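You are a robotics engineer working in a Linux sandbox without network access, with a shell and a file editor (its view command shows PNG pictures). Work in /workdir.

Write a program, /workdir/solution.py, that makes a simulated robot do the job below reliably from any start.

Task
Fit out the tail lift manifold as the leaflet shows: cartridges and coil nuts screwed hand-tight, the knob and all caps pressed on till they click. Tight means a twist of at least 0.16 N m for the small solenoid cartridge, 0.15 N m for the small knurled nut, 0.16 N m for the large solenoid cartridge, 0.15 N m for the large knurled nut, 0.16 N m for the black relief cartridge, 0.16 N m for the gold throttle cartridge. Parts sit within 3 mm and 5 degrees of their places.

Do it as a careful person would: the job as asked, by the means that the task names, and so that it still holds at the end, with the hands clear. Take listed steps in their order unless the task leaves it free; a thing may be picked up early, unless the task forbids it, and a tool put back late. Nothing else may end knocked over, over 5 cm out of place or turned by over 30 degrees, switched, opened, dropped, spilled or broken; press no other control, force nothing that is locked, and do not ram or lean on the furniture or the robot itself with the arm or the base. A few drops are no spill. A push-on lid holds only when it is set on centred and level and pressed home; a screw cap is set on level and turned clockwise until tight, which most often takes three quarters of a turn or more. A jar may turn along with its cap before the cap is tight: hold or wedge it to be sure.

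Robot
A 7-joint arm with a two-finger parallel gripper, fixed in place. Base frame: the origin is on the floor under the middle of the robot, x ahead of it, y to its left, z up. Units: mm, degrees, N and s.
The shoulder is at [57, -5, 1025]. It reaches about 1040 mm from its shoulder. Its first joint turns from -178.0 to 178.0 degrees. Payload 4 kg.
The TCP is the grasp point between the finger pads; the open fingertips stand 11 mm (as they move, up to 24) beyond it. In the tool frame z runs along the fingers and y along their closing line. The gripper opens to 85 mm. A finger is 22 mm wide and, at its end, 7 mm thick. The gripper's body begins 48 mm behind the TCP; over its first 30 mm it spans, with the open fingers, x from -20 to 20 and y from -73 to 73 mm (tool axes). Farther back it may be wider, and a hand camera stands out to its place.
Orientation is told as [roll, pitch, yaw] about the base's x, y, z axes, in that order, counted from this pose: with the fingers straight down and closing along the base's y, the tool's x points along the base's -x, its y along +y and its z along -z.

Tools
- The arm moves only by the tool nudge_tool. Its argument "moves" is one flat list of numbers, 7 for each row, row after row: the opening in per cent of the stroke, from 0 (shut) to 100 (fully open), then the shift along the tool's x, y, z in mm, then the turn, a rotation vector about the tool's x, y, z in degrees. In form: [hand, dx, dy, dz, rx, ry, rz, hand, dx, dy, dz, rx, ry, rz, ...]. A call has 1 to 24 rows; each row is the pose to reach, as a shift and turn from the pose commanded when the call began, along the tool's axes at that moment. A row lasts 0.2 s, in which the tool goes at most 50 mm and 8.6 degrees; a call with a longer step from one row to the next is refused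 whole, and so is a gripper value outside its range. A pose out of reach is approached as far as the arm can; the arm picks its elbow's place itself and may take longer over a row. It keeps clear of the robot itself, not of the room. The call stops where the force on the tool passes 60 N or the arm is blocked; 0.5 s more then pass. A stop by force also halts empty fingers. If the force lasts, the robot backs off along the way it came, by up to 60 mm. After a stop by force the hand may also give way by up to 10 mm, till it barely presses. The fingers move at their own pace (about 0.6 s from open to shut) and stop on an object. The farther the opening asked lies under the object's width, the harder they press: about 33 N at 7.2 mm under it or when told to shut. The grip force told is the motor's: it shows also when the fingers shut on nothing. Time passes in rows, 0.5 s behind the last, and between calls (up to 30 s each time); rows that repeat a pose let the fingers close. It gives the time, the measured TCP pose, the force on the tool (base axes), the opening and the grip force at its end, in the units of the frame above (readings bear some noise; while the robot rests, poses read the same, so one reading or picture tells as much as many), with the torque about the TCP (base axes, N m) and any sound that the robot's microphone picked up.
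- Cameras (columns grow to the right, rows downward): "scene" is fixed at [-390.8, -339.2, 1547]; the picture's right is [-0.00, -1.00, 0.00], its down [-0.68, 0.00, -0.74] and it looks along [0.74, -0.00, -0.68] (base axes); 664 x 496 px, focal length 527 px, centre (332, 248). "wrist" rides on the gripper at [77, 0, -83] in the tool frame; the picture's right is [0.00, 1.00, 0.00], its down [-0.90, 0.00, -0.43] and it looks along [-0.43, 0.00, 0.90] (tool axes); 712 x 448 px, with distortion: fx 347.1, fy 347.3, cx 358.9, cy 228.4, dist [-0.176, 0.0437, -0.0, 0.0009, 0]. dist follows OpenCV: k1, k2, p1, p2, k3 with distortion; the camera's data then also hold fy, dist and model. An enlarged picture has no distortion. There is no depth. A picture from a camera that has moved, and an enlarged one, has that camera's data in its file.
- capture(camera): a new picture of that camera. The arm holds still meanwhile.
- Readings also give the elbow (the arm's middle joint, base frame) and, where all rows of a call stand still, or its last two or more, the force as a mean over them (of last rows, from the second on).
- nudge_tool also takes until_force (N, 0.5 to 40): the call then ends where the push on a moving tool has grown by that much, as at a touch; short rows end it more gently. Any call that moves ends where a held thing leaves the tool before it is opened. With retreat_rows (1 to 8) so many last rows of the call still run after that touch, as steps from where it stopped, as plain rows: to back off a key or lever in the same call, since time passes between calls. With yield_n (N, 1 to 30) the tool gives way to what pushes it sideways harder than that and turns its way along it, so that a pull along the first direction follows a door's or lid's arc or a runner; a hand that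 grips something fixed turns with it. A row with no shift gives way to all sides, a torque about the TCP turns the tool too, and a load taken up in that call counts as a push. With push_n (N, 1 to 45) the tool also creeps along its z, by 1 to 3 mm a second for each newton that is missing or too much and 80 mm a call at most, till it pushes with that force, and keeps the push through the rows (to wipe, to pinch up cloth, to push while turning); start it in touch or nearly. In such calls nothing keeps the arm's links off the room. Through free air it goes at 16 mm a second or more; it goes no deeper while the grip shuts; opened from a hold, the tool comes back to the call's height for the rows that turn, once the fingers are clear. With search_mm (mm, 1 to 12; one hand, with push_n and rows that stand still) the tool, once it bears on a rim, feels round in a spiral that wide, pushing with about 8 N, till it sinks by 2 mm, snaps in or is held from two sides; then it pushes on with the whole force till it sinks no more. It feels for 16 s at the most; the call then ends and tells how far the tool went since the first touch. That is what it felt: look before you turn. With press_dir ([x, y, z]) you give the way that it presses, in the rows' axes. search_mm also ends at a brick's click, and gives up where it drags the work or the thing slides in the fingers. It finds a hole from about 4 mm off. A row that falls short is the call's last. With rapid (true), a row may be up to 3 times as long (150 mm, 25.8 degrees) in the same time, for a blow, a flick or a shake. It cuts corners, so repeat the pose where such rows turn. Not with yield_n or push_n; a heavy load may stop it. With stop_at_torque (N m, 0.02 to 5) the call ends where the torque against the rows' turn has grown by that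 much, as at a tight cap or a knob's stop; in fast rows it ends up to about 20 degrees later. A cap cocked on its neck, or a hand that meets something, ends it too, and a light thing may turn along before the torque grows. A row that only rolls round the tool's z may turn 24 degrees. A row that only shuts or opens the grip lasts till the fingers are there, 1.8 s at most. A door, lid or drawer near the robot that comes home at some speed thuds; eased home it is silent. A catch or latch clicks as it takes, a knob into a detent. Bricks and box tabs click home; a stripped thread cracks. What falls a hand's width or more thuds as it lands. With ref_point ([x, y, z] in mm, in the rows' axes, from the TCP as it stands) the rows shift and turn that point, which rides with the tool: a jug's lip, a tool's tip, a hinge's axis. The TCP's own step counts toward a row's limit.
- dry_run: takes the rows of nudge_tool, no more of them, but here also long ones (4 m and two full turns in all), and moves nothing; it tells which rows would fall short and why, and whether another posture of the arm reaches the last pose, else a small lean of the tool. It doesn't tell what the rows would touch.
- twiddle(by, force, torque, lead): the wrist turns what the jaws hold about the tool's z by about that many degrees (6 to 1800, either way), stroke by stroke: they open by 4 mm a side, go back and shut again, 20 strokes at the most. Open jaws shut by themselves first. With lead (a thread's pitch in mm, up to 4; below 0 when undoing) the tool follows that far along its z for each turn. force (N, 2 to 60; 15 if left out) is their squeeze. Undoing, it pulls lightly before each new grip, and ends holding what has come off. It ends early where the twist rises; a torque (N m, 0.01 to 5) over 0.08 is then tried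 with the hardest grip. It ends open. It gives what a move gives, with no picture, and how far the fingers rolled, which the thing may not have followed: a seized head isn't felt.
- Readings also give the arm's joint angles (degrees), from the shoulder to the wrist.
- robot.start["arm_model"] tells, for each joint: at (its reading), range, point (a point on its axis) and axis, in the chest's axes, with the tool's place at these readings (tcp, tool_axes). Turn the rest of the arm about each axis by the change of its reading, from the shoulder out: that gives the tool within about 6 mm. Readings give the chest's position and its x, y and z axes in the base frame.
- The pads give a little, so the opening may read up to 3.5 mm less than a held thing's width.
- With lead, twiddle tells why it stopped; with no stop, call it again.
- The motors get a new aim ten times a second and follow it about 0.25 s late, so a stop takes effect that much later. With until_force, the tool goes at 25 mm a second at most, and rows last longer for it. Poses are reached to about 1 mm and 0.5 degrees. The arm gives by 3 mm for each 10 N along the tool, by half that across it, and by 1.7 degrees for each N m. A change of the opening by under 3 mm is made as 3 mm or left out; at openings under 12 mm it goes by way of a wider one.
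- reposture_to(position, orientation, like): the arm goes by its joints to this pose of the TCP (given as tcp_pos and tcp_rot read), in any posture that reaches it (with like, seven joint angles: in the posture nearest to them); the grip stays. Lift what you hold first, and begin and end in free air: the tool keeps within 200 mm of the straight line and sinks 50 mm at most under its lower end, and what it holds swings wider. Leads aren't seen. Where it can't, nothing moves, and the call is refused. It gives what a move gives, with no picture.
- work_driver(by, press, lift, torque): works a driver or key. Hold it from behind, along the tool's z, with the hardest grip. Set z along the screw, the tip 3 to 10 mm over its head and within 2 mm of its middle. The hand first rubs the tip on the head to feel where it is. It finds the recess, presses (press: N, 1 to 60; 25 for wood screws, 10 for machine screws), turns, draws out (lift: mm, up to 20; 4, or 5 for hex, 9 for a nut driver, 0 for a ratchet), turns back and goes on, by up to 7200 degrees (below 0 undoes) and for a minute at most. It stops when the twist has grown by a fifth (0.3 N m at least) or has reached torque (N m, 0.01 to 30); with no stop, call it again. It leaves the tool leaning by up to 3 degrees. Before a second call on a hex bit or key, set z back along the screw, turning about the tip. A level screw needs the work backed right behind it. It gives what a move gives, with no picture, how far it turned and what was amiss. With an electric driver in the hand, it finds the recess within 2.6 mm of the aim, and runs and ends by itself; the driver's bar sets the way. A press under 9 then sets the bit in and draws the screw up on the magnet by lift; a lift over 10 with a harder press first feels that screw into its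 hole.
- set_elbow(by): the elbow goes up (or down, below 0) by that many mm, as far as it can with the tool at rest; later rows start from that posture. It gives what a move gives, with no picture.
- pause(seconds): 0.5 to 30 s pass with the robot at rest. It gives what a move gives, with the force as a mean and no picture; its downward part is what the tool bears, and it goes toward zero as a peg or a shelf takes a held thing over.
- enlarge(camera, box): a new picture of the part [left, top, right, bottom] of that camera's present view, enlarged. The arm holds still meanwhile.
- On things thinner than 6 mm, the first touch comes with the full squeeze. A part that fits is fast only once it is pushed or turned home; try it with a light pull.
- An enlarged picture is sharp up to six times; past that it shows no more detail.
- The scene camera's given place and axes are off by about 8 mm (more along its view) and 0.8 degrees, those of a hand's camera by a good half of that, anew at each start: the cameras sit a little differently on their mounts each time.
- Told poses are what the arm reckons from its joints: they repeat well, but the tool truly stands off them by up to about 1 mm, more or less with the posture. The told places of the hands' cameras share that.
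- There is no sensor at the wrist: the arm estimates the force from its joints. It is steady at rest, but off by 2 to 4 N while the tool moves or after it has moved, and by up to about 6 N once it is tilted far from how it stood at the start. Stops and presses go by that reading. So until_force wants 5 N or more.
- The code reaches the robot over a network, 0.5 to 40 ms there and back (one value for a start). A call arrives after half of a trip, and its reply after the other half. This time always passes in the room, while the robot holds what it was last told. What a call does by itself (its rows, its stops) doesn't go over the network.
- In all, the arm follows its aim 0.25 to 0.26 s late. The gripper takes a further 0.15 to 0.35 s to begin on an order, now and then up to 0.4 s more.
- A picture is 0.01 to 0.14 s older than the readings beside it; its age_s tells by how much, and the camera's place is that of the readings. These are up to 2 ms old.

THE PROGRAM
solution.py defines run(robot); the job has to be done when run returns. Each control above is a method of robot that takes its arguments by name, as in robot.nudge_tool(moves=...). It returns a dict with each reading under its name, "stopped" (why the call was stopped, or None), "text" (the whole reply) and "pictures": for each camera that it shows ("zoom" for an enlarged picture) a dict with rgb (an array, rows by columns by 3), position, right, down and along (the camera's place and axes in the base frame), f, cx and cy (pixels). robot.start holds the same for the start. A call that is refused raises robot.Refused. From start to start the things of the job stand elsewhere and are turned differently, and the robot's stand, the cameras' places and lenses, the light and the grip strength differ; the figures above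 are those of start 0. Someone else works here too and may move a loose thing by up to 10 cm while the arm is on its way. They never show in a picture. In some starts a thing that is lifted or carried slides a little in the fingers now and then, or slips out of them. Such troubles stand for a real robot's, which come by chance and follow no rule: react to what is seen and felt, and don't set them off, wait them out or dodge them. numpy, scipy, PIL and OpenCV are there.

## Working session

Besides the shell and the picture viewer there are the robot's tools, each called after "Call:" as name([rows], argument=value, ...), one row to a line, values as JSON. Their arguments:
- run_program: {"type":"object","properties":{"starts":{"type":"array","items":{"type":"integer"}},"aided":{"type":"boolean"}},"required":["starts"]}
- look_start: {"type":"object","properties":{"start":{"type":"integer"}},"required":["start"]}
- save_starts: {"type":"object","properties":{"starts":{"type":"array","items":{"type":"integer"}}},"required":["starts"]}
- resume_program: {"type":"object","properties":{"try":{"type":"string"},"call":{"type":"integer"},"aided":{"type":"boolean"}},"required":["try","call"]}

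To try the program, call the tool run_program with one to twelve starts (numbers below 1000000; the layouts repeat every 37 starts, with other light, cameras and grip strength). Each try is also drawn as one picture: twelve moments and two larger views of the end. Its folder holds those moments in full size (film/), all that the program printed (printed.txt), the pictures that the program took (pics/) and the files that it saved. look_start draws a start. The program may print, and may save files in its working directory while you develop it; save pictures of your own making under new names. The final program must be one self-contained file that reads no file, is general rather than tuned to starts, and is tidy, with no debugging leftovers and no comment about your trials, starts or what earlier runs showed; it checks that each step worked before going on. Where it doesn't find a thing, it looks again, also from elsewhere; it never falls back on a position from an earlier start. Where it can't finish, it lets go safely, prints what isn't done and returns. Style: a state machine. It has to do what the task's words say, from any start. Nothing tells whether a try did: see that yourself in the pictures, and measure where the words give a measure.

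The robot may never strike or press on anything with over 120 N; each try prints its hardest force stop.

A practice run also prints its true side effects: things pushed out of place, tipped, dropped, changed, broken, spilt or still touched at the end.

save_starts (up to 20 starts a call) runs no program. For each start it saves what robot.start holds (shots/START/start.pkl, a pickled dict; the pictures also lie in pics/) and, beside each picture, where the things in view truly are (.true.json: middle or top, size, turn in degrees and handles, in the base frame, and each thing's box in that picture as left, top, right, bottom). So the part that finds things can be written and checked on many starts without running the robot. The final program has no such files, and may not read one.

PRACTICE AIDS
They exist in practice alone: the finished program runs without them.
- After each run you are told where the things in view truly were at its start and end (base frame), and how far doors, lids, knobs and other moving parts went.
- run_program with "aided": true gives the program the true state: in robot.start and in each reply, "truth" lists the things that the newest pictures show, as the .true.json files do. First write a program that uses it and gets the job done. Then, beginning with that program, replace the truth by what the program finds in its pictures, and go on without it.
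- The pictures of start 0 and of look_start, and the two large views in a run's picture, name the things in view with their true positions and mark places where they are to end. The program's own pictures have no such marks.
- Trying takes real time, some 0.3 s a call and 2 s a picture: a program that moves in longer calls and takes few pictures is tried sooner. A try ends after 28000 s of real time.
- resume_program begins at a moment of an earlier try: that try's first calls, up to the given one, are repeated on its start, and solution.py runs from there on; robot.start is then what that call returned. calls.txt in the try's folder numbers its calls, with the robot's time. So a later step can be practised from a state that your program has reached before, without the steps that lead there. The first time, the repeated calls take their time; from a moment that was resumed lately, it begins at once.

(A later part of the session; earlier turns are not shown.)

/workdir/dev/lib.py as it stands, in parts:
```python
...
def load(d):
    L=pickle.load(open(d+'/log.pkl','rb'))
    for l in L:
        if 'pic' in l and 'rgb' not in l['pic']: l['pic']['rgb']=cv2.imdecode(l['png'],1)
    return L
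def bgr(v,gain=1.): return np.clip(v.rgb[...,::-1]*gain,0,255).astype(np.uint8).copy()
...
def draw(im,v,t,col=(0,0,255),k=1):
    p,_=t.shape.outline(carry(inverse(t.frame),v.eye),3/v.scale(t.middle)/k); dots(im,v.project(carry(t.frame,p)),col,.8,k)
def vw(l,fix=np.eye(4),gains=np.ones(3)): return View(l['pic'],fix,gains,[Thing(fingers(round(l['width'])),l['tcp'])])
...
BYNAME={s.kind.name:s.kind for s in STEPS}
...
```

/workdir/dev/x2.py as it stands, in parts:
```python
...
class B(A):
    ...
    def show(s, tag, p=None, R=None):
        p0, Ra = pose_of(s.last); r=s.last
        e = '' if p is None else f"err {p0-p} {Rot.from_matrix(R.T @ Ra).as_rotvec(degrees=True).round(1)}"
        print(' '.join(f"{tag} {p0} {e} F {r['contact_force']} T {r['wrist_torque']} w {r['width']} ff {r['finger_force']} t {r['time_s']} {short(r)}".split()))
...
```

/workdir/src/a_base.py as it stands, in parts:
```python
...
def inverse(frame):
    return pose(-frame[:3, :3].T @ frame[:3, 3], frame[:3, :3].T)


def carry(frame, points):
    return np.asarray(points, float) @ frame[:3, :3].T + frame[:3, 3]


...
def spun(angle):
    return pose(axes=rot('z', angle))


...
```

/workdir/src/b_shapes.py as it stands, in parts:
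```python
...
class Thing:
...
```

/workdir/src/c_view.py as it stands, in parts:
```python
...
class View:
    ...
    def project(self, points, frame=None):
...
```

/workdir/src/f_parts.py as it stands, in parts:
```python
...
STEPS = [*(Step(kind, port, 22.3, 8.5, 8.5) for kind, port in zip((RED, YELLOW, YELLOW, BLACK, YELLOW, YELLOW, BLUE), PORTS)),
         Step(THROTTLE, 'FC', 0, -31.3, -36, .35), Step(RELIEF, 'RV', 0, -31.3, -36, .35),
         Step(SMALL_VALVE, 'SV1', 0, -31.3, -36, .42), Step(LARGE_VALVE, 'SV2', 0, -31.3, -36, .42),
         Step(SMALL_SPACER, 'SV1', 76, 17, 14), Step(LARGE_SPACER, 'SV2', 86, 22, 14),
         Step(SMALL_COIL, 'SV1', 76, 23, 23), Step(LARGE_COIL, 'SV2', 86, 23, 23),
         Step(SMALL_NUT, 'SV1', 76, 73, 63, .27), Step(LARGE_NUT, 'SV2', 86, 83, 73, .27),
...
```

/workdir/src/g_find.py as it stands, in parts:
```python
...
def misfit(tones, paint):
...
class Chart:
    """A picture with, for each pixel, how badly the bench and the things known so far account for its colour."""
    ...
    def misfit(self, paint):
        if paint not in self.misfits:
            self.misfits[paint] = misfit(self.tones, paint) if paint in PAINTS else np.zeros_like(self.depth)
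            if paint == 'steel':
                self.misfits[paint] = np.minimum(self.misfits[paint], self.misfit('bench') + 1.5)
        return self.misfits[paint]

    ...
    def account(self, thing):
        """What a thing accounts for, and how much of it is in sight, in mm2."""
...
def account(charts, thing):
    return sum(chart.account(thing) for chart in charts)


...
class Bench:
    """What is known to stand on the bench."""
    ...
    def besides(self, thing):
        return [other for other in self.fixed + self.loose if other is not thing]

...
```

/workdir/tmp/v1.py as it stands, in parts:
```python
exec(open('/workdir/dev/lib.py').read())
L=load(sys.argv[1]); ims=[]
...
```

```bash
cd /workdir && cat > dev/faults.sh <<'EOF'
#!/bin/bash
# faults of runs: faults.sh 017
for d in /workdir/runs/$1_start${2:-*}; do echo "== $(basename $d)"; grep -n -E '^[a-z].*: |Traceback|Error' $d/out.txt | cut -c1-150 | awk -F: '{k=$2 $3; if (k!=p) {if (n>1) print "      x" n; print; n=0}; n++; p=k} END {if (n>1) print "      x" n}'; done
EOF
chmod +x dev/faults.sh; dev/faults.sh 017; grep -h "gauge" runs/017_start2/out.txt | cut -c1-80 | head -40
```

```text
== 017_start0
102:yellow port cap at A1: the yellow port cap is not between the fingers
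      x3
559:black relief cartridge at RV: the black relief cartridge is no longer there
      x2
737:large solenoid cartridge at SV2: the large solenoid cartridge is no longer there
896:large coil spacer at SV2: the large coil spacer is no longer there
1011:large valve coil at SV2: the pose of the large valve coil stays unclear
      x9
== 017_start1
102:yellow port cap at A1: the yellow port cap is not between the fingers
334:blue port cap at T: the blue port cap has slipped out of the fingers
409:blue port cap at T: the blue port cap is not to be found
      x3
568:gold throttle cartridge at FC: the gold throttle cartridge has slipped out of the fingers
1008:small valve coil at SV1: the small valve coil has slipped out of the fingers
1083:small valve coil at SV1: the small valve coil is not to be found
      x3
== 017_start2
404:black relief cartridge at RV: the black relief cartridge is no longer there
553:small solenoid cartridge at SV1: the part has slid too far in the fingers
622:small solenoid cartridge at SV1: the small solenoid cartridge is no longer there
810:large coil spacer at SV2: the large coil spacer is no longer there
1170:green throttle knob at FC: the green throttle knob is no longer there
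== 017_start3
331:gold throttle cartridge at FC: the gold throttle cartridge is no longer there
      x2
370:gold throttle cartridge at FC: the gold throttle cartridge is not between the fingers
396:gold throttle cartridge at FC: the gold throttle cartridge is no longer there
      x2
439:gold throttle cartridge at FC: the gold throttle cartridge has slipped out of the fingers
465:gold throttle cartridge at FC: the gold throttle cartridge is no longer there
551:black relief cartridge at RV: the black relief cartridge is no longer there
1198:orange tamper cap at RV: the orange tamper cap is no longer there
1268:green throttle knob at FC: the green throttle knob is not between the fingers
      x9
== 017_start4
64:red port cap at P: the red port cap is not between the fingers
138:yellow port cap at A1: the yellow port cap is not between the fingers
      x4
514:gold throttle cartridge at FC: the large solenoid cartridge does not come up with the fingers
      x7
745:gold throttle cartridge at FC: the gold throttle cartridge lies where the hand cannot get at it
763:black relief cartridge at RV: the black relief cartridge is no longer there
980:small solenoid cartridge at SV1: the pose of the small solenoid cartridge stays unclear
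1106:large solenoid cartridge at SV2: the large solenoid cartridge lies where the hand cannot get at it
      x6
1277:large solenoid cartridge at SV2: the large solenoid cartridge is no longer there
1391:large coil spacer at SV2: the large coil spacer lies where the hand cannot get at it
1514:large valve coil at SV2: the pose of the large valve coil stays unclear
      x9
== 017_start6
807:large valve coil at SV2: the pose of the large valve coil stays unclear
      x9
1197:orange tamper cap at RV: the orange tamper cap is not between the fingers
    fit sighted/gauge [-0.25 -0.01 -0.04  0.   -0.    0.02] share 0.83
  gauge [-0.02  0.53  0.33  0.17  0.  ] proof True
    fit sighted/gauge [-0.2   0.08 -0.02  0.01  0.01  0.01] share 0.88
  gauge [-0.34  0.92  1.21  0.07 -0.  ] proof True
    fit sighted/gauge [-0.12 -0.15 -0.12  0.01 -0.    0.02] share 0.85
  gauge [-0.48  0.91  1.13  0.14 -0.  ] proof True
    fit sighted/gauge [-0.18 -0.1  -0.19  0.    0.02  0.03] share 0.90
  gauge [ 0.14 -0.03 -0.43  0.21  0.  ] proof True
    fit sighted/gauge [ 0.   -0.01 -0.01  0.01  0.04  0.01] share 0.85
  gauge [ 0.64  0.67  0.98  0.15 -0.  ] proof True
    fit sighted/gauge [ 0.09 -0.23  0.01 -0.    0.03  0.02] share 0.91
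  gauge [0.69 0.49 1.39 0.29 0.  ] proof True
    fit sighted/gauge [ 0.3  -0.13 -0.26 -0.    0.02 -0.  ] share 0.83
  gauge [ 0.17  0.27 -0.03  0.22 -0.  ] proof True
    fit sighted/gauge [ 0.27 -0.25 -0.34  0.01  0.    0.03] share 0.91
  gauge [-0.06  0.31 -0.6   0.18  0.  ] proof False
    fit sighted/gauge [ 0.59  0.06 -0.22  0.09  0.   -0.  ] share 0.90
  gauge [-0.19  0.18 -0.4   0.03  0.  ] proof False
    fit sighted/gauge [ 0.08  0.01  0.01  0.05 -0.01 -0.03] share 0.91
  gauge [ 0.36  0.15 -1.07  0.18  0.  ] proof True
    fit sighted/gauge [-0.1  -0.22 -0.45  0.01  0.01  0.04] share 0.92
  gauge [-0.11  0.29 -0.68  0.31  0.  ] proof False
    fit sighted/gauge [ 0.13 -0.12 -0.16  0.12  0.01  0.03] share 0.91
  gauge [ 0.    0.08 -0.69  0.43  0.  ] proof False
    fit sighted/gauge [ 0.21  0.1  -0.24  0.07  0.   -0.  ] share 0.95
  gauge [ 0.1   0.44 -0.95  0.19  0.  ] proof True
    fit sighted/gauge [-0.47  0.24  0.41 -0.    0.   -0.06] share 0.92
  gauge [ 0.38 -0.11  1.45  0.69 -0.  ] proof True
    fit sighted/gauge [-0.01  0.1   0.46  0.    0.04 -0.03] share 0.98
  gauge [-0.03  0.85 -1.16  0.15  0.  ] proof True
    fit sighted/gauge [-0.35 -0.   -0.02  0.06  0.    0.01] share 0.99
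  gauge [-0.06  0.4   0.19  1.78 -0.  ] proof True
    fit sighted/gauge [ 0.02  0.21 -0.1   0.06  0.01  0.01] share 0.97
  gauge [0.64 0.26 0.29 1.93 0.  ] proof True
    fit sighted/gauge [-0.45  0.42  0.46  0.01  0.01 -0.01] share 0.89
  gauge [0.04 0.42 1.   0.43 0.03] proof True
    fit sighted/gauge [-0.04  0.27  0.05  0.04  0.02  0.01] share 0.98
  gauge [0.11 0.73 0.44 0.12 0.78] proof True
    fit sighted/gauge [-0.51 -0.03 -0.19  0.04  0.01  0.02] share 0.97
  gauge [ 0.31  0.4   0.37  0.94 -0.  ] proof False
```

```bash
cd /workdir && cat > dev/show.sh <<'EOF'
#!/bin/bash
# show.sh run_start from to
sed -n "$2,$3p" /workdir/runs/$1/out.txt | sed -e "s/{'until_force': /uf/; s/{'stop_at_torque': /sat/; s/}//; s/  */ /g; s/ nudge / /; s/ real=.*//" -e 's/ j\[[^]]*\]//' | cut -c1-${4:-150}
EOF
chmod +x dev/show.sh; dev/show.sh 017_start0 84 104; echo; dev/show.sh 017_start0 545 560; echo; dev/show.sh 017_start0 980 1011; echo; dev/show.sh 017_start2 535 553
```

```text
 pic 20
 fit sighted/gauge [ 0.43 0.2 -0.23 0. 0.04 -0.01] share 0.85
 pic 21
 gauge [0.06 0.45 0.32 0.12 0. ] proof True
CHOOSE yellow port cap at A1 t=129
 plan yellow port cap at [146.96 81.98 -59.38] tilt 0 tooltilt 0 phi 0 tip [0. 0. 3.37] w 21 open 37 cost 37.3 aside False
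APPROACH yellow port cap at A1 t=129
 c71 134s n19 p[146.8 81.5 24.4] w67.2 F[0.6 1.1 1.6] T0.09 
 c72 136s pause n0 p[146.73 81.58 24.7 ] w67.2 F[0.6 0.8 1.7] T0.09 
 pic 22
 pic 23
 fit settle/approach [ 0.43 -0.06 0.2 0. 0. 0. ] share 0.99
TAKE yellow port cap at A1 t=136
 c75 137s n1 p[146.73 81.58 24.6 ] w37.2 F[0.3 1.1 2. ] T0.08 
 c76 138s n4 p[147.29 80.3 -5.1 ] w37.2 F[ 1.4 -0.7 1.6] T0.04 
 c77 140s n7 uf8 p[147.29 81.29 -36.8 ] w37.5 F[-0.5 0.3 3.8] T0.12 
 pic 24
 fit settle/take [0. 0. 0. 0. 0. 0.] share 0.00
yellow port cap at A1: the yellow port cap is not between the fingers
RECOVER yellow port cap at A1 t=140
 c79 142s n6 p[146.87 81.29 24.8 ] w37.2 F[ 1.3 0.7 -1.7] T-0.14 

CHOOSE black relief cartridge at RV t=622
 plan black relief cartridge at [-420. -160. -51.] tilt 80 tooltilt 35 phi 45 tip [ 4.95 0. 43.55] w 37 open 53 cost 29.4 aside False
APPROACH black relief cartridge at RV t=622
 c357 637s n24 p[-426.71 -171. 62.5 ] w83.5 F[ 0.2 -0.3 -0.8] T-0.17 
 c358 638s n4 p[-429.89 -172.06 29.4 ] w83.5 F[-0.4 1. 0.3] T-0.05 
 c359 639s pause n0 p[-429.89 -172.06 29.8 ] w83.5 F[-0.4 0.6 0.3] T-0.04 
 pic 101
 pic 102
 fit settle/approach [ 0.23 0.14 1.5 0. -0.41 -0.01] share 0.83
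APPROACH black relief cartridge at RV t=639
 c362 655s n24 p[-430.32 -172.77 42.4 ] w83.5 F[-2. 0.2 -0.3] T0.12 
 c363 656s n2 p[-429.68 -173.26 28. ] w83.5 F[-1.2 1.1 0.8] T0.07 
 c364 657s pause n0 p[-429.68 -173.26 28. ] w83.5 F[-1.3 0.9 0.7] T0.04 
 pic 103
black relief cartridge at RV: the black relief cartridge is no longer there
RECOVER black relief cartridge at RV t=657

 plan large valve coil at [ -91.99 -131.34 -43.5 ] tilt 0 tooltilt 0 phi 0 tip [ 0. 0. 22.75] w 46 open 62 cost 4.4 aside False
APPROACH large valve coil at SV2 t=1378
 c638 1384s n12 p[ -85.86 -132.89 42.9 ] w85.2 F[ 0.3 -1.4 1. ] T-0.01 
 c639 1386s pause n0 p[ -85.93 -132.82 42.8 ] w85.2 F[ 0.4 -1.6 1. ] T0.0 
 pic 164
 pic 165
 fit settle/approach [-0.15 -0.22 0.28 0. 0. -0.7 ] share 0.70
APPROACH large valve coil at SV2 t=1386
 c642 1392s n21 p[ -85.65 -133.1 42.2 ] w85.2 F[-1.2 1.1 0.9] T0.06 
 c643 1393s pause n0 p[ -85.72 -133.03 42.3 ] w85.2 F[-1.2 0.9 0.7] T0.06 
 pic 166
 pic 167
 fit settle/approach [-0.14 -0.02 0.66 0. 0. -0.63] share 0.84
APPROACH large valve coil at SV2 t=1393
 c646 1400s n22 p[ -87.42 -133.18 43.4 ] w85.2 F[-1. -0.1 0.4] T-0.1 
 c647 1401s pause n0 p[ -87.35 -133.25 43.3 ] w85.2 F[-0.9 0. 0.5] T-0.11 
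 pic 168
 pic 169
 fit settle/approach [-0.07 -0.22 0.24 0. 0. -0.38] share 0.68
APPROACH large valve coil at SV2 t=1401
 c650 1408s n22 p[ -86.43 -133.46 42.6 ] w85.2 F[-0.3 0.3 -0.2] T-0.03 
 c651 1409s pause n0 p[ -86.43 -133.32 42.7 ] w85.2 F[-0.3 0.2 -0.1] T-0.05 
 pic 170
 pic 171
 fit settle/approach [-0.17 0.08 0.59 0. 0. -0.34] share 0.84
APPROACH large valve coil at SV2 t=1409
 c654 1416s n24 p[ -86.29 -133.03 43.3 ] w85.2 F[-1.2 1.6 -0.2] T0.0 
 c655 1417s pause n0 p[ -86.36 -133.1 43.1 ] w85.2 F[-1.4 1.4 -0.3] T0.0 
 pic 172
 pic 173
 fit settle/approach [ 0.1 -0.11 0.36 0. 0. 1.35] share 0.64
large valve coil at SV2: the pose of the large valve coil stays unclear

 pic 98
 fit settle/take [ 0.13 0.26 0.42 -0. -0.19 -0.21] share 0.68
 c362 680s n3 uf7 p[-416.77 -85.3 -36.4 ] w47.1 F[-0.2 1.9 0.1] T0.09 
 c363 682s n1 p[-416.91 -85.3 -36.2 ] w31.2 F[-0.1 1.4 2.6] T0.05 
 c364 682s n2 uf20 p[-416.77 -85.73 -28.9 ] w31.2 F[-0.5 2.3 -3.3] T0.0 
 c365 684s n5 p[-417.13 -85.66 29.3 ] w31.2 F[-0.9 2.5 -2.7] T0.01 
CARRY_OVER small solenoid cartridge at SV1 t=684
 c366 690s n24 p[-127.3 24.23 107.8 ] w31.2 F[-1. 2.7 -5.1] T0.24 
 c367 691s n3 p[-125.88 25.36 67.8 ] w31.2 F[-0.4 2.9 -4.5] T0.28 
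 c368 692s pause n0 p[-125.88 25.36 68.2 ] w31.2 F[-0.4 2.8 -4.4] T0.28 
 pic 99
 pic 100
 fit measure_hold/carry_over [-0.02 0.84 0.37 0. -1.99 0.01] share 0.68
 fit measure_hold/carry_over [ 0. -0.07 -0. 0. 0. 0.57] share 0.67
 fit measure_hold/carry_over [ 0.49 0.06 -0.2 -0.02 -0.52 0.08] share 0.68
 fit measure_hold/carry_over [ 1.28 1.36 -1.24 0.03 -2.29 0.13] share 0.76
 fit measure_hold/carry_over [ 0. -0.04 0.02 -0. -0. -0.16] share 0.78
 fit measure_hold/carry_over [ 0.34 -0.04 -0.32 0.04 0.02 0.07] share 0.75
small solenoid cartridge at SV1: the part has slid too far in the fingers
```

```bash
cd /workdir && awk '/^SCREW gold/,/^CHOOSE/' runs/017_start2/out.txt | sed -e "s/{'until_force': /uf/; s/{'stop_at_torque': /sat/; s/}//; s/  */ /g; s/ nudge / /; s/ real=.*//" | cut -c1-220 | grep -E "^[A-Z]|twid|sat|gauge \["; grep -h twidd runs/017_start[0-6]/out.txt | sed -e 's/.*by.: \([0-9]*\).*j\[/\1 j[/; s/  */ /g' | cut -c1-170 | head -50
```

```text
SCREW gold throttle cartridge at FC t=338
 c241 414s twidd n0 {'by': 1287.6686422791295, 'force': 20, 'torque': 0.2, 'lead': 1.5 p[105.34 26.09 24.5 ] w45.3 F[-0.5 1.1 0.3] T-0.02 j[ -30 54 54 82 -46 67 -155] fingers rolled: 1030.0
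INSPECT gold throttle cartridge at FC t=417
 fit sighted/gauge [ 0.27 -0.25 -0.34 0.01 0. 0.03] share 0.91
 gauge [-0.06 0.31 -0.6 0.18 0. ] proof False
 fit sighted/gauge [ 0.59 0.06 -0.22 0.09 0. -0. ] share 0.90
 gauge [-0.19 0.18 -0.4 0.03 0. ] proof False
TIGHTEN gold throttle cartridge at FC t=422
 c259 442s n24 sat0.35 p[104.42 25.6 26.4 ] w27.3 F[ 2.7 -0.2 -0.6] T0.41 j[-47 46 19 80 -16 56 -5] 
 c260 443s n8 sat0.35 p[104.28 25.32 26.4 ] w27.3 F[ 0.6 -1. 0.8] T0.35 j[-46 46 19 80 -16 57 -7] STOP 3: the torque grew by the amount asked 
 c265 448s n24 sat0.35 p[105.41 25.46 26.5 ] w27.3 F[ 0. -0.2 -0.3] T0.09 j[-72 49 -28 79 25 59 23] STOP 2: the torque grew by the amount asked 
INSPECT gold throttle cartridge at FC t=452
 fit sighted/gauge [ 0.08 0.01 0.01 0.05 -0.01 -0.03] share 0.91
 gauge [ 0.36 0.15 -1.07 0.18 0. ] proof True
CHOOSE black relief cartridge at RV t=453
1519 j[ -24 54 55 83 -45 68 -160] fingers rolled: 1030.0
847 j[-41 45 19 82 -16 56 -30] the twist at the wrist rose to the torque asked for fingers rolled: 22.0 | stopped: the twist at the wrist rose to the torque asked for
1196 j[ -17 53 54 84 -46 67 -157] fingers rolled: 1030.0
670 j[-40 44 9 83 -8 54 2] the twist at the wrist rose to the torque asked for fingers rolled: 47.0 | stopped: the twist at the wrist rose to the torque asked for
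1324 j[ -4 51 53 78 -42 70 -165] fingers rolled: 1030.0
533 j[-24 43 12 77 -9 61 -16] the twist at the wrist rose to the torque asked for fingers rolled: 59.0 | stopped: the twist at the wrist rose to the torque asked for
1255 j[ -10 49 54 81 -40 69 -158] fingers rolled: 1030.0
250 j[-34 40 6 80 -4 59 7] the twist at the wrist rose to the torque asked for fingers rolled: 32.0 | stopped: the twist at the wrist rose to the torque asked for
1800 j[ -5 49 52 75 -39 75 -167] fingers rolled: 1030.0
1517 j[ -6 48 50 75 -37 74 -159] fingers rolled: 710.0
1253 j[-23 41 15 74 -13 66 -32] the twist at the wrist rose to the torque asked for fingers rolled: 439.0 | stopped: the twist at the wrist rose to the torque asked for
1518 j[ -27 58 53 71 -44 72 -166] fingers rolled: 1030.0
728 j[-47 50 8 70 -5 61 10] the twist at the wrist rose to the torque asked for fingers rolled: 32.0 | stopped: the twist at the wrist rose to the torque asked for
1586 j[ -22 56 50 71 -42 71 -164] fingers rolled: 1030.0
914 j[-41 49 8 71 -6 61 0] the twist at the wrist rose to the torque asked for fingers rolled: 47.0 | stopped: the twist at the wrist rose to the torque asked for
1498 j[ -12 55 46 63 -37 76 -162] fingers rolled: 1020.0
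661 j[-30 50 3 62 -3 69 8] the twist at the wrist rose to the torque asked for fingers rolled: 41.0 | stopped: the twist at the wrist rose to the torque asked for
1507 j[ -15 54 52 68 -41 75 -162] fingers rolled: 1030.0
571 j[-34 47 8 66 -6 67 7] the twist at the wrist rose to the torque asked for fingers rolled: 41.0 | stopped: the twist at the wrist rose to the torque asked for
1800 j[ -16 51 50 65 -38 79 -164] fingers rolled: 1030.0
1800 j[ -17 52 49 63 -36 80 -166] fingers rolled: 900.0
1555 j[-36 45 5 63 -4 72 8] the twist at the wrist rose to the torque asked for fingers rolled: 209.0 | stopped: the twist at the wrist rose to the torque asked for
1287 j[ -30 54 54 82 -46 67 -155] fingers rolled: 1030.0
1231 j[ -22 53 53 84 -44 66 -164] fingers rolled: 1030.0
1675 j[ -9 49 51 81 -40 68 -160] fingers rolled: 1030.0
238 j[-34 42 2 79 -2 59 12] the twist at the wrist rose to the torque asked for fingers rolled: 32.0 | stopped: the twist at the wrist rose to the torque asked for
1641 j[ -14 50 56 82 -42 70 -162] fingers rolled: 1030.0
130 j[-27 42 29 81 -22 62 -64] the twist at the wrist rose to the torque asked for fingers rolled: 32.0 | stopped: the twist at the wrist rose to the torque asked for
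1800 j[ -9 48 54 77 -39 74 -162] fingers rolled: 1030.0
1247 j[ -8 48 54 78 -38 72 -162] fingers rolled: 720.0
383 j[-27 40 15 77 -11 64 -26] fingers rolled: 384.0
1800 j[ -15 46 54 79 -37 73 -165] fingers rolled: 1030.0
1307 j[ -15 47 55 79 -39 74 -164] fingers rolled: 720.0
828 j[-37 38 11 78 -8 64 -3] the twist at the wrist rose to the torque asked for fingers rolled: 399.0 | stopped: the twist at the wrist rose to the torque asked for
1411 j[ -34 57 50 69 -43 71 -163] fingers rolled: 1030.0
835 j[-54 51 5 67 -4 62 14] the twist at the wrist rose to the torque asked for fingers rolled: 31.0 | stopped: the twist at the wrist rose to the torque asked for
1371 j[ -27 56 49 72 -42 69 -158] fingers rolled: 1030.0
509 j[-46 49 7 70 -6 60 3] the twist at the wrist rose to the torque asked for fingers rolled: 42.0 | stopped: the twist at the wrist rose to the torque asked for
1800 j[ -14 54 49 67 -39 75 -165] fingers rolled: 1030.0
1074 j[ -15 54 48 67 -39 75 -165] fingers rolled: 720.0
1146 j[ -15 54 48 67 -38 74 -165] fingers rolled: 720.0
1530 j[-44 49 -17 65 14 68 86] it turns too hard, or the strokes slip, at about 0.18 N m fingers rolled: 245.0 | stopped: it turns too hard, or the strokes slip, at about
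1505 j[ -21 52 48 68 -37 74 -159] fingers rolled: 1020.0
857 j[-41 46 4 67 -4 66 9] the twist at the wrist rose to the torque asked for fingers rolled: 41.0 | stopped: the twist at the wrist rose to the torque asked for
1800 j[ -16 51 46 65 -36 77 -157] fingers rolled: 1020.0
1552 j[ -15 51 47 65 -36 76 -158] fingers rolled: 900.0
1096 j[-32 46 8 65 -6 69 -5] the twist at the wrist rose to the torque asked for fingers rolled: 219.0 | stopped: the twist at the wrist rose to the torque asked for
1800 j[ -21 51 49 65 -37 79 -160] fingers rolled: 1020.0
1441 j[ -21 50 49 67 -36 77 -160] fingers rolled: 900.0
1177 j[-37 44 13 66 -10 70 -17] the twist at the wrist rose to the torque asked for fingers rolled: 259.0 | stopped: the twist at the wrist rose to the torque asked for
```

```bash
cd /workdir && cat > dev/pics.py <<'EOF'
"""pics.py out.png run:idx,idx ... ; draws believed loose parts (red), current part (blue), fixed (none)"""
exec(open('/workdir/dev/lib.py').read())
ims=[]; W=int(os.environ.get('W',534)); C=int(os.environ.get('C',3))
for arg in sys.argv[2:]:
    run,idx=arg.split(':'); L=load('/workdir/runs/'+run)
    for i in map(int,idx.split(',')):
        l=L[i]; v=vw(l,l['fix'],l['gains']); im=bgr(v,float(os.environ.get('G',1)))
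        if not os.environ.get('RAW'):
            for n,f in l['loose'] or []: draw(im,v,Thing(BYNAME[n].shape,f))
            if l['part']:
                k=BYNAME[l['part'][0]]; draw(im,v,Thing(k.shape,l['tcp']@inverse(l['hold']) if l['held'] else l['part'][1]),(255,0,0))
        cv2.putText(im,f"{run[-7:]} {i} {l['tag']}",(5,22),0,.7,(255,0,255),2)
        ims.append(cv2.resize(im,(W,W*448//712),interpolation=cv2.INTER_AREA))
        if l['part'] and os.environ.get('T'):
            print(i,l['part'][0],'belief',carry(l['part'][1],BYNAME[l['part'][0]].shape.middle),[(t['centre'],t['yaw'],t['tilt']) for t in l['truth'] or [] if t['name']==l['part'][0]])
while len(ims)%C: ims.append(ims[0]*0)
cv2.imwrite(sys.argv[1],np.vstack([np.hstack(ims[i:i+C]) for i in range(0,len(ims),C)]))
EOF
export OMP_NUM_THREADS=1 OPENBLAS_NUM_THREADS=1; T=1 python dev/pics.py tmp/a.png 017_start0:22,24,103,164,165,166,167,168,169
```

```text
22 yellow port cap belief [ 405.62 -501.45  748.62] [([406.0, -501.0, 748.0], -112.0, 0), ([236.0, -547.0, 748.0], -109.0, 0)]
24 yellow port cap belief [ 404.85 -501.    748.9 ] [([406.0, -501.0, 748.0], -112.0, 0), ([236.0, -547.0, 748.0], -109.0, 0)]
103 black relief cartridge belief [635.67  72.91 752.15] [([636.0, 73.0, 757.0], -173.0, 80)]
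164 large valve coil belief [ 424.13 -181.66  764.5 ] [([424.0, -181.0, 765.0], -57.0, 0)]
165 large valve coil belief [ 413.93 -186.49  764.35] [([424.0, -181.0, 765.0], -57.0, 0)]
166 large valve coil belief [ 413.76 -186.64  764.63] [([424.0, -181.0, 765.0], -57.0, 0)]
167 large valve coil belief [ 422.61 -179.62  764.87] [([424.0, -181.0, 765.0], -57.0, 0)]
168 large valve coil belief [ 422.52 -179.67  765.53] [([424.0, -181.0, 765.0], -57.0, 0)]
169 large valve coil belief [ 413.86 -186.2   764.72] [([424.0, -181.0, 765.0], -57.0, 0)]
```

View /workdir/tmp/a.png

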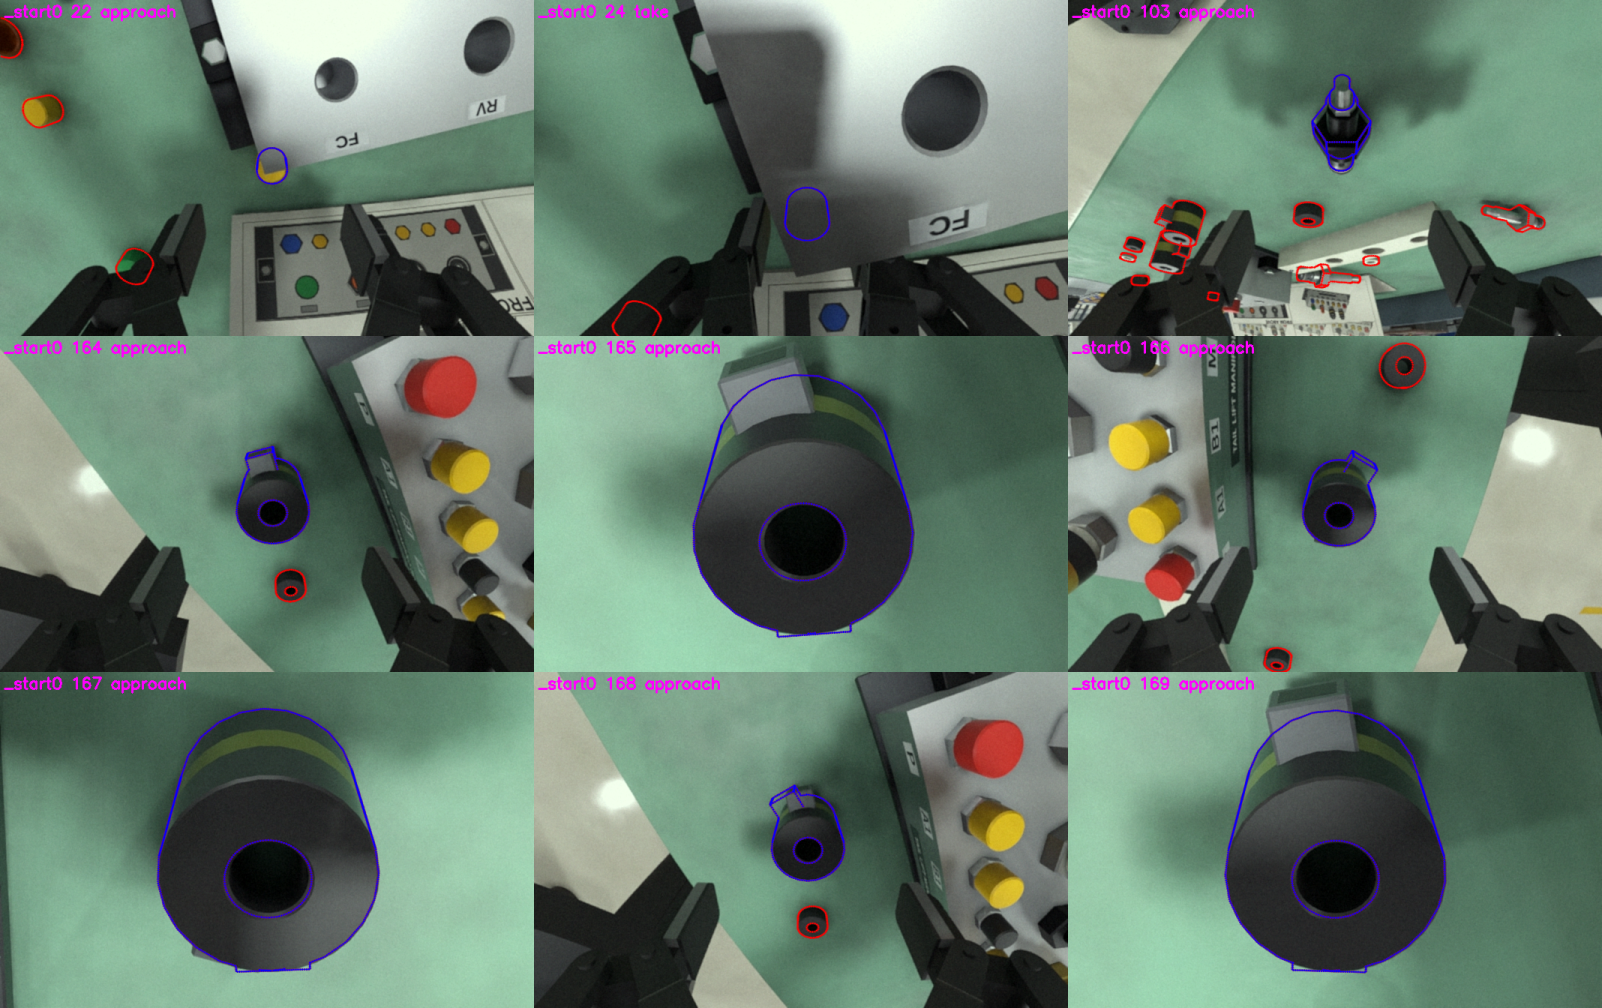

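```bash
cd /workdir && cat >> dev/lib.py <<'EOF'
def bench_of(l):
    b=Bench(l['M'],l['leaflet'],l['top']); b.loose=[Thing(BYNAME[n].shape,f,BYNAME[n],1.,True) for n,f in l['loose']]
    b.fitted={STEPS[i]:Thing(STEPS[i].kind.shape,f,STEPS[i].kind) for i,f in l['fitted']}; return b
def part_of(l,b): return min((t for t in b.loose if t.kind.name==l['part'][0]),key=lambda t:np.linalg.norm(t.frame[:3,3]-l['part'][1][:3,3]))
def V(l): return vw(l,l['fix'],l['gains'])
EOF
cat > tmp/d1.py <<'EOF'
exec(open('/workdir/dev/lib.py').read())
L=load('runs/017_start0'); l=L[164]; b=bench_of(l); p=part_of(l,b); v=V(l); ch=Chart(v,b.top,b.besides(p))
print([int(account([ch],Thing(p.shape,p.frame@spun(t)))[0]) for t in range(0,360,15)])
px=v.project(carry(p.frame,[(0,28,33),(0,33.8,25)])).round().astype(int)
for x,y in px: print(v.rgb[y,x],[float(t[y,x]) for t in ch.tones],ch.misfit('coil')[y,x],ch.unexplained[y,x])
EOF
export OMP_NUM_THREADS=1 OPENBLAS_NUM_THREADS=1; python tmp/d1.py; dev/show.sh 017_start1 322 345 170; dev/show.sh 017_start1 556 570 170;  dev/show.sh 017_start1 998 1018 170; dev/show.sh 017_start3 425 440 170; dev/show.sh 017_start4 494 514 170
```

```text
[2305, 2211, 2098, 2021, 2036, 2056, 2119, 2165, 2229, 2279, 2307, 2308, 2313, 2297, 2259, 2203, 2169, 2158, 2163, 2166, 2166, 2168, 2199, 2247]
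[89.91 98.31 98.88] [174.83009338378906, 0.071629099547863, -0.37252044677734375] 0.0 4.0
[39.22 53.72 44.78] [-150.78482055664062, 0.26141250133514404, -0.8812499046325684] 0.0 0.0
TAKE blue port cap at T t=309
 c215 311s n1 p[294.5 -86.81 26.7 ] w44.4 F[-1.2 0.9 0. ] T0.01 
 c216 312s n4 p[294.5 -88.08 -3.8 ] w44.4 F[0.4 0.8 0.5] T-0.02 
 c217 314s n7 uf8 p[294.5 -87.8 -36.7] w44.4 F[0.4 0.5 0.4] T0.19 
 pic 66
 fit settle/take [ 0.14 0.25 -0.64 0. 0. 0. ] share 1.00
 c219 315s n3 uf7 p[294.29 -88.01 -39.7 ] w44.4 F[-0.2 -0.2 0.8] T0.22 
 c220 317s n1 p[294.5 -88.08 -39.7 ] w28.0 F[ 0. 0.1 -0.6] T0.12 
 c221 318s n2 uf20 p[294.64 -87.94 -31.4 ] w28.0 F[ 0.6 0.1 -1.9] T-0.09 
 c222 320s n5 p[294.71 -87.87 26.5 ] w28.0 F[-0.1 0.1 -2. ] T-0.03 
CARRY_OVER blue port cap at T t=320
 c223 322s n9 p[120.13 -34.51 73.7 ] w0.0 F[ 1. 0.1 -0.3] T0.08 STOP 8: the held thing left the tool 
blue port cap at T: the blue port cap has slipped out of the fingers
RECOVER blue port cap at T t=322
 c224 323s n4 p[119.85 -33.94 103.4 ] w0.0 F[ 1.4 0.1 -0.3] T-0.08 
CHOOSE blue port cap at T t=323
SEEK blue port cap at T t=323
 c225 325s n1 p[119.78 -33.87 103.2 ] w85.2 F[ 1.4 0.2 -0.4] T-0.08 
 c226 327s n8 p[181.24 -66.81 153.7 ] w85.2 F[ 0.8 1.7 -1.3] T-0.05 
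 c227 328s pause n0 p[181.24 -66.66 153.5 ] w85.2 F[ 0.7 1.7 -1.3] T-0.06 
 pic 67
 c229 330s n6 p[ 49.86 -67.71 153.8 ] w85.2 F[-0.7 -0.8 -3.2] T0.19 
 c230 331s pause n0 p[ 49.86 -67.71 153.7 ] w85.2 F[-0.8 -0.8 -3.1] T0.2 
 pic 68
 pic 133
 fit settle/approach [ 0.95 -0.39 0.4 0. -1.1 0.62] share 0.93
TAKE gold throttle cartridge at FC t=599
 c430 601s n1 p[-426.05 -167.92 28.1 ] w47.2 F[ 0. 0. -0.5] T0.05 
 c431 603s n4 p[-426.97 -169.69 -3.3 ] w47.2 F[ 0.4 -0.1 0.5] T-0.04 
 c432 605s n7 uf8 p[-427.32 -170.33 -36.2 ] w47.2 F[ 0.7 -0.3 1.5] T0.16 
 pic 134
 fit settle/take [-0.9 0.13 0.13 -0. 0.08 -0.14] share 0.81
 c434 606s n3 uf7 p[-427.6 -171.04 -39.2 ] w47.2 F[0.3 0. 1.2] T0.12 
 c435 608s n1 p[-427.88 -170.9 -38.6 ] w31.2 F[ 0.4 -0.2 1.1] T0.14 
 c436 608s n2 uf20 p[-428.24 -170.83 -31. ] w31.2 F[ 0.4 -0.4 -2.5] T-0.04 
 c437 610s n5 p[-427.74 -170.05 27.4 ] w0.0 F[ 1.5 0.2 -0.9] T0.01 STOP 5: the held thing left the tool 
gold throttle cartridge at FC: the gold throttle cartridge has slipped out of the fingers
RECOVER gold throttle cartridge at FC t=610
 c438 611s n4 p[-427.39 -170.26 57.6 ] w0.0 F[-0.1 0.1 -1.4] T-0.09 
 c736 1417s n4 p[ -34.58 -145.64 9. ] w52.4 F[-0.2 1.3 0.9] T-0.03 
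 c737 1419s n7 uf8 p[ -34.51 -146.13 -23.7 ] w52.4 F[ 1.3 0. -0.9] T-0.02 
 pic 199
 fit settle/take [0.59 0.32 0.19 0. 0. 0.5 ] share 0.83
 c739 1420s n3 uf7 p[ -35.71 -145.64 -26.5 ] w52.4 F[ 0.9 0.6 -0.6] T-0.07 
 c740 1422s n1 p[ -35.71 -145.64 -26.4 ] w35.6 F[ 1.3 0.5 -0.6] T-0.07 
 c741 1423s n2 uf20 p[ -35.43 -145.5 -19.1 ] w35.6 F[ 1.6 0.3 -3.9] T-0.08 
 c742 1424s n5 p[ -34.3 -145.64 39.5 ] w35.6 F[ 1.2 -0.2 -2.6] T0.01 
CARRY_OVER small valve coil at SV1 t=1424
 c743 1426s n10 p[-68.85 -45.95 122.6 ] w0.0 F[ 0.9 0.4 -0.4] T0.1 STOP 5: the held thing left the tool ['heard: thud']
small valve coil at SV1: the small valve coil has slipped out of the fingers
RECOVER small valve coil at SV1 t=1426
 c744 1427s n4 p[-68.85 -45.81 153.4 ] w0.0 F[-0.7 1.9 -0.8] T-0.07 ['heard: thud']
CHOOSE small valve coil at SV1 t=1427
SEEK small valve coil at SV1 t=1427
 c745 1429s n1 p[-68.78 -45.74 153. ] w85.2 F[-0.8 2. -0.8] T-0.06 
 c746 1431s n9 p[ 2.78 -74.05 153.5 ] w85.2 F[ 1. 0.7 -1.8] T-0.16 
 c747 1432s pause n0 p[ 2.92 -73.91 153.2 ] w85.2 F[ 0.9 0.6 -1.8] T-0.15 
 pic 200
 c749 1434s n6 p[-128.82 -71.63 153.8 ] w85.2 F[ 0.9 0. -1.6] T-0.12 
 c750 1435s pause n0 p[-128.53 -71.63 154. ] w85.2 F[ 0.9 -0.1 -1.5] T-0.13 
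 c269 430s pause n0 p[-163.18 -78.51 28.3 ] w77.2 F[ 2. -0.4 1.1] T0.14 
 pic 81
 pic 82
 fit settle/approach [-0.03 0.07 0.19 -0. 0.45 0.22] share 0.61
TAKE gold throttle cartridge at FC t=430
 c272 432s n1 p[-163.18 -78.51 28.2 ] w47.2 F[ 1.9 -0.3 1.3] T0.13 
 c273 434s n4 p[-163.53 -75.61 -3.1 ] w47.2 F[-0.7 0.8 0.3] T0.05 
 c274 436s n7 uf8 p[-163.61 -75.4 -35.2 ] w47.2 F[-0.1 1.1 0.2] T0.11 
 pic 83
 fit settle/take [-1.35 -0.24 2.9 -0. -1.02 -0.29] share 0.45
 c276 437s n3 uf7 p[-163.11 -76.46 -38.3 ] w47.2 F[-0.4 1.7 0.2] T0.15 
 c277 439s n1 p[-163.04 -76.39 -38. ] w30.8 F[-1. 1.3 0.4] T0.12 
 c278 440s n2 uf20 p[-162.76 -76.67 -30.2 ] w30.8 F[ 0.3 1.3 -0.5] T-0.24 
 c279 441s n5 p[-162.76 -74.83 28.6 ] w0.0 F[ 1.2 0.9 -0.6] T-0.23 STOP 5: the held thing left the tool 
gold throttle cartridge at FC: the gold throttle cartridge has slipped out of the fingers
RECOVER gold throttle cartridge at FC t=441
 pic 98
 gauge [ 0.1 0.3 -0.09 0.28 0. ] proof True
CHOOSE gold throttle cartridge at FC t=430
MAKE_ROOM gold throttle cartridge at FC t=430
 plan large solenoid cartridge at [-287.19 58.07 -52.06] tilt 91 tooltilt 1 phi 90 tip [7. 0. 6.75] w 23 open 34 cost 28.2 aside True
APPROACH gold throttle cartridge at FC t=430
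 c315 444s n12 p[-234.66 65.35 32.3 ] w64.4 F[-1.9 0.7 -0.8] T-0.06 
 c316 445s pause n0 p[-234.3 65.42 32.6 ] w64.4 F[-2. 0.7 -0.7] T-0.06 
 pic 99
 pic 100
 fit settle/approach [ 0.11 0.22 0.17 0. -0.07 0.06] share 0.71
TAKE gold throttle cartridge at FC t=445
 c319 448s n1 p[-234.3 65.42 32.5 ] w34.4 F[-2. 0.7 -0.8] T-0.07 
 c320 449s n4 p[-233.88 64.86 -0.9 ] w34.4 F[-0.9 -0.8 0.1] T-0.04 
 c321 451s n7 uf8 p[-234.52 64.79 -33.7 ] w34.4 F[-1.9 0.3 0.6] T-0.05 
 pic 101
 fit settle/take [ 1.28 -0.05 0.33 -0. -0.79 0.22] share 0.55
 c323 452s n3 uf7 p[-235.51 65.49 -36.1 ] w34.4 F[-1.5 0.8 0.9] T-0.06 
 c324 454s n1 p[-235.51 65.35 -36. ] w25.2 F[-1.9 0.8 1.3] T-0.02 
 c325 455s n1 p[-235.43 65.28 -36.2 ] w34.4 F[-2. 0. 0.3] T-0.03 
gold throttle cartridge at FC: the large solenoid cartridge does not come up with the fingers
```

```bash
cd /workdir && export OMP_NUM_THREADS=1 OPENBLAS_NUM_THREADS=1; T=1 python dev/pics.py tmp/a.png 017_start1:67,68,69,200,201,202 017_start4:99,100,101; python - <<'EOF'
exec(open('/workdir/dev/lib.py').read())
L=load('runs/017_start1')
for n in ('blue port cap','small valve coil'):
    last=None
    for i,l in enumerate(L):
        for t in l['truth'] or []:
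            if t['name']==n and t['centre']!=last: last=t['centre']; print(n,i,t['centre'],carry(inverse(L[-1]['M']),t['centre']),t['tilt'])
EOF
```

```text
67 blue port cap belief [ 377.51 -435.85  862.71] []
68 blue port cap belief [ 377.51 -435.85  862.71] []
69 blue port cap belief [ 377.51 -435.85  862.71] []
200 small valve coil belief [ 507.39 -297.52  909.34] [([12.0, -201.0, 62.0], -68.0, 90)]
201 small valve coil belief [ 507.39 -297.52  909.34] [([12.0, -201.0, 62.0], -68.0, 90)]
202 small valve coil belief [ 507.39 -297.52  909.34] [([12.0, -201.0, 62.0], -68.0, 90)]
99 large solenoid cartridge belief [ 625.09 -247.4   755.93] [([625.0, -248.0, 758.0], 144.0, 90)]
100 large solenoid cartridge belief [ 624.78 -246.37  754.93] [([625.0, -248.0, 758.0], 144.0, 90)]
101 large solenoid cartridge belief [ 624.67 -246.15  755.1 ] [([625.0, -248.0, 758.0], 144.0, 90)]
small valve coil 0 [415.0, -249.0, 760.0] [ -38.41 -140.41  -48.  ] 0
small valve coil 200 [12.0, -201.0, 62.0] [ 213.43 -458.67 -746.  ] 90
small valve coil 216 [12.0, -200.0, 62.0] [ 212.72 -459.38 -746.  ] 90
```

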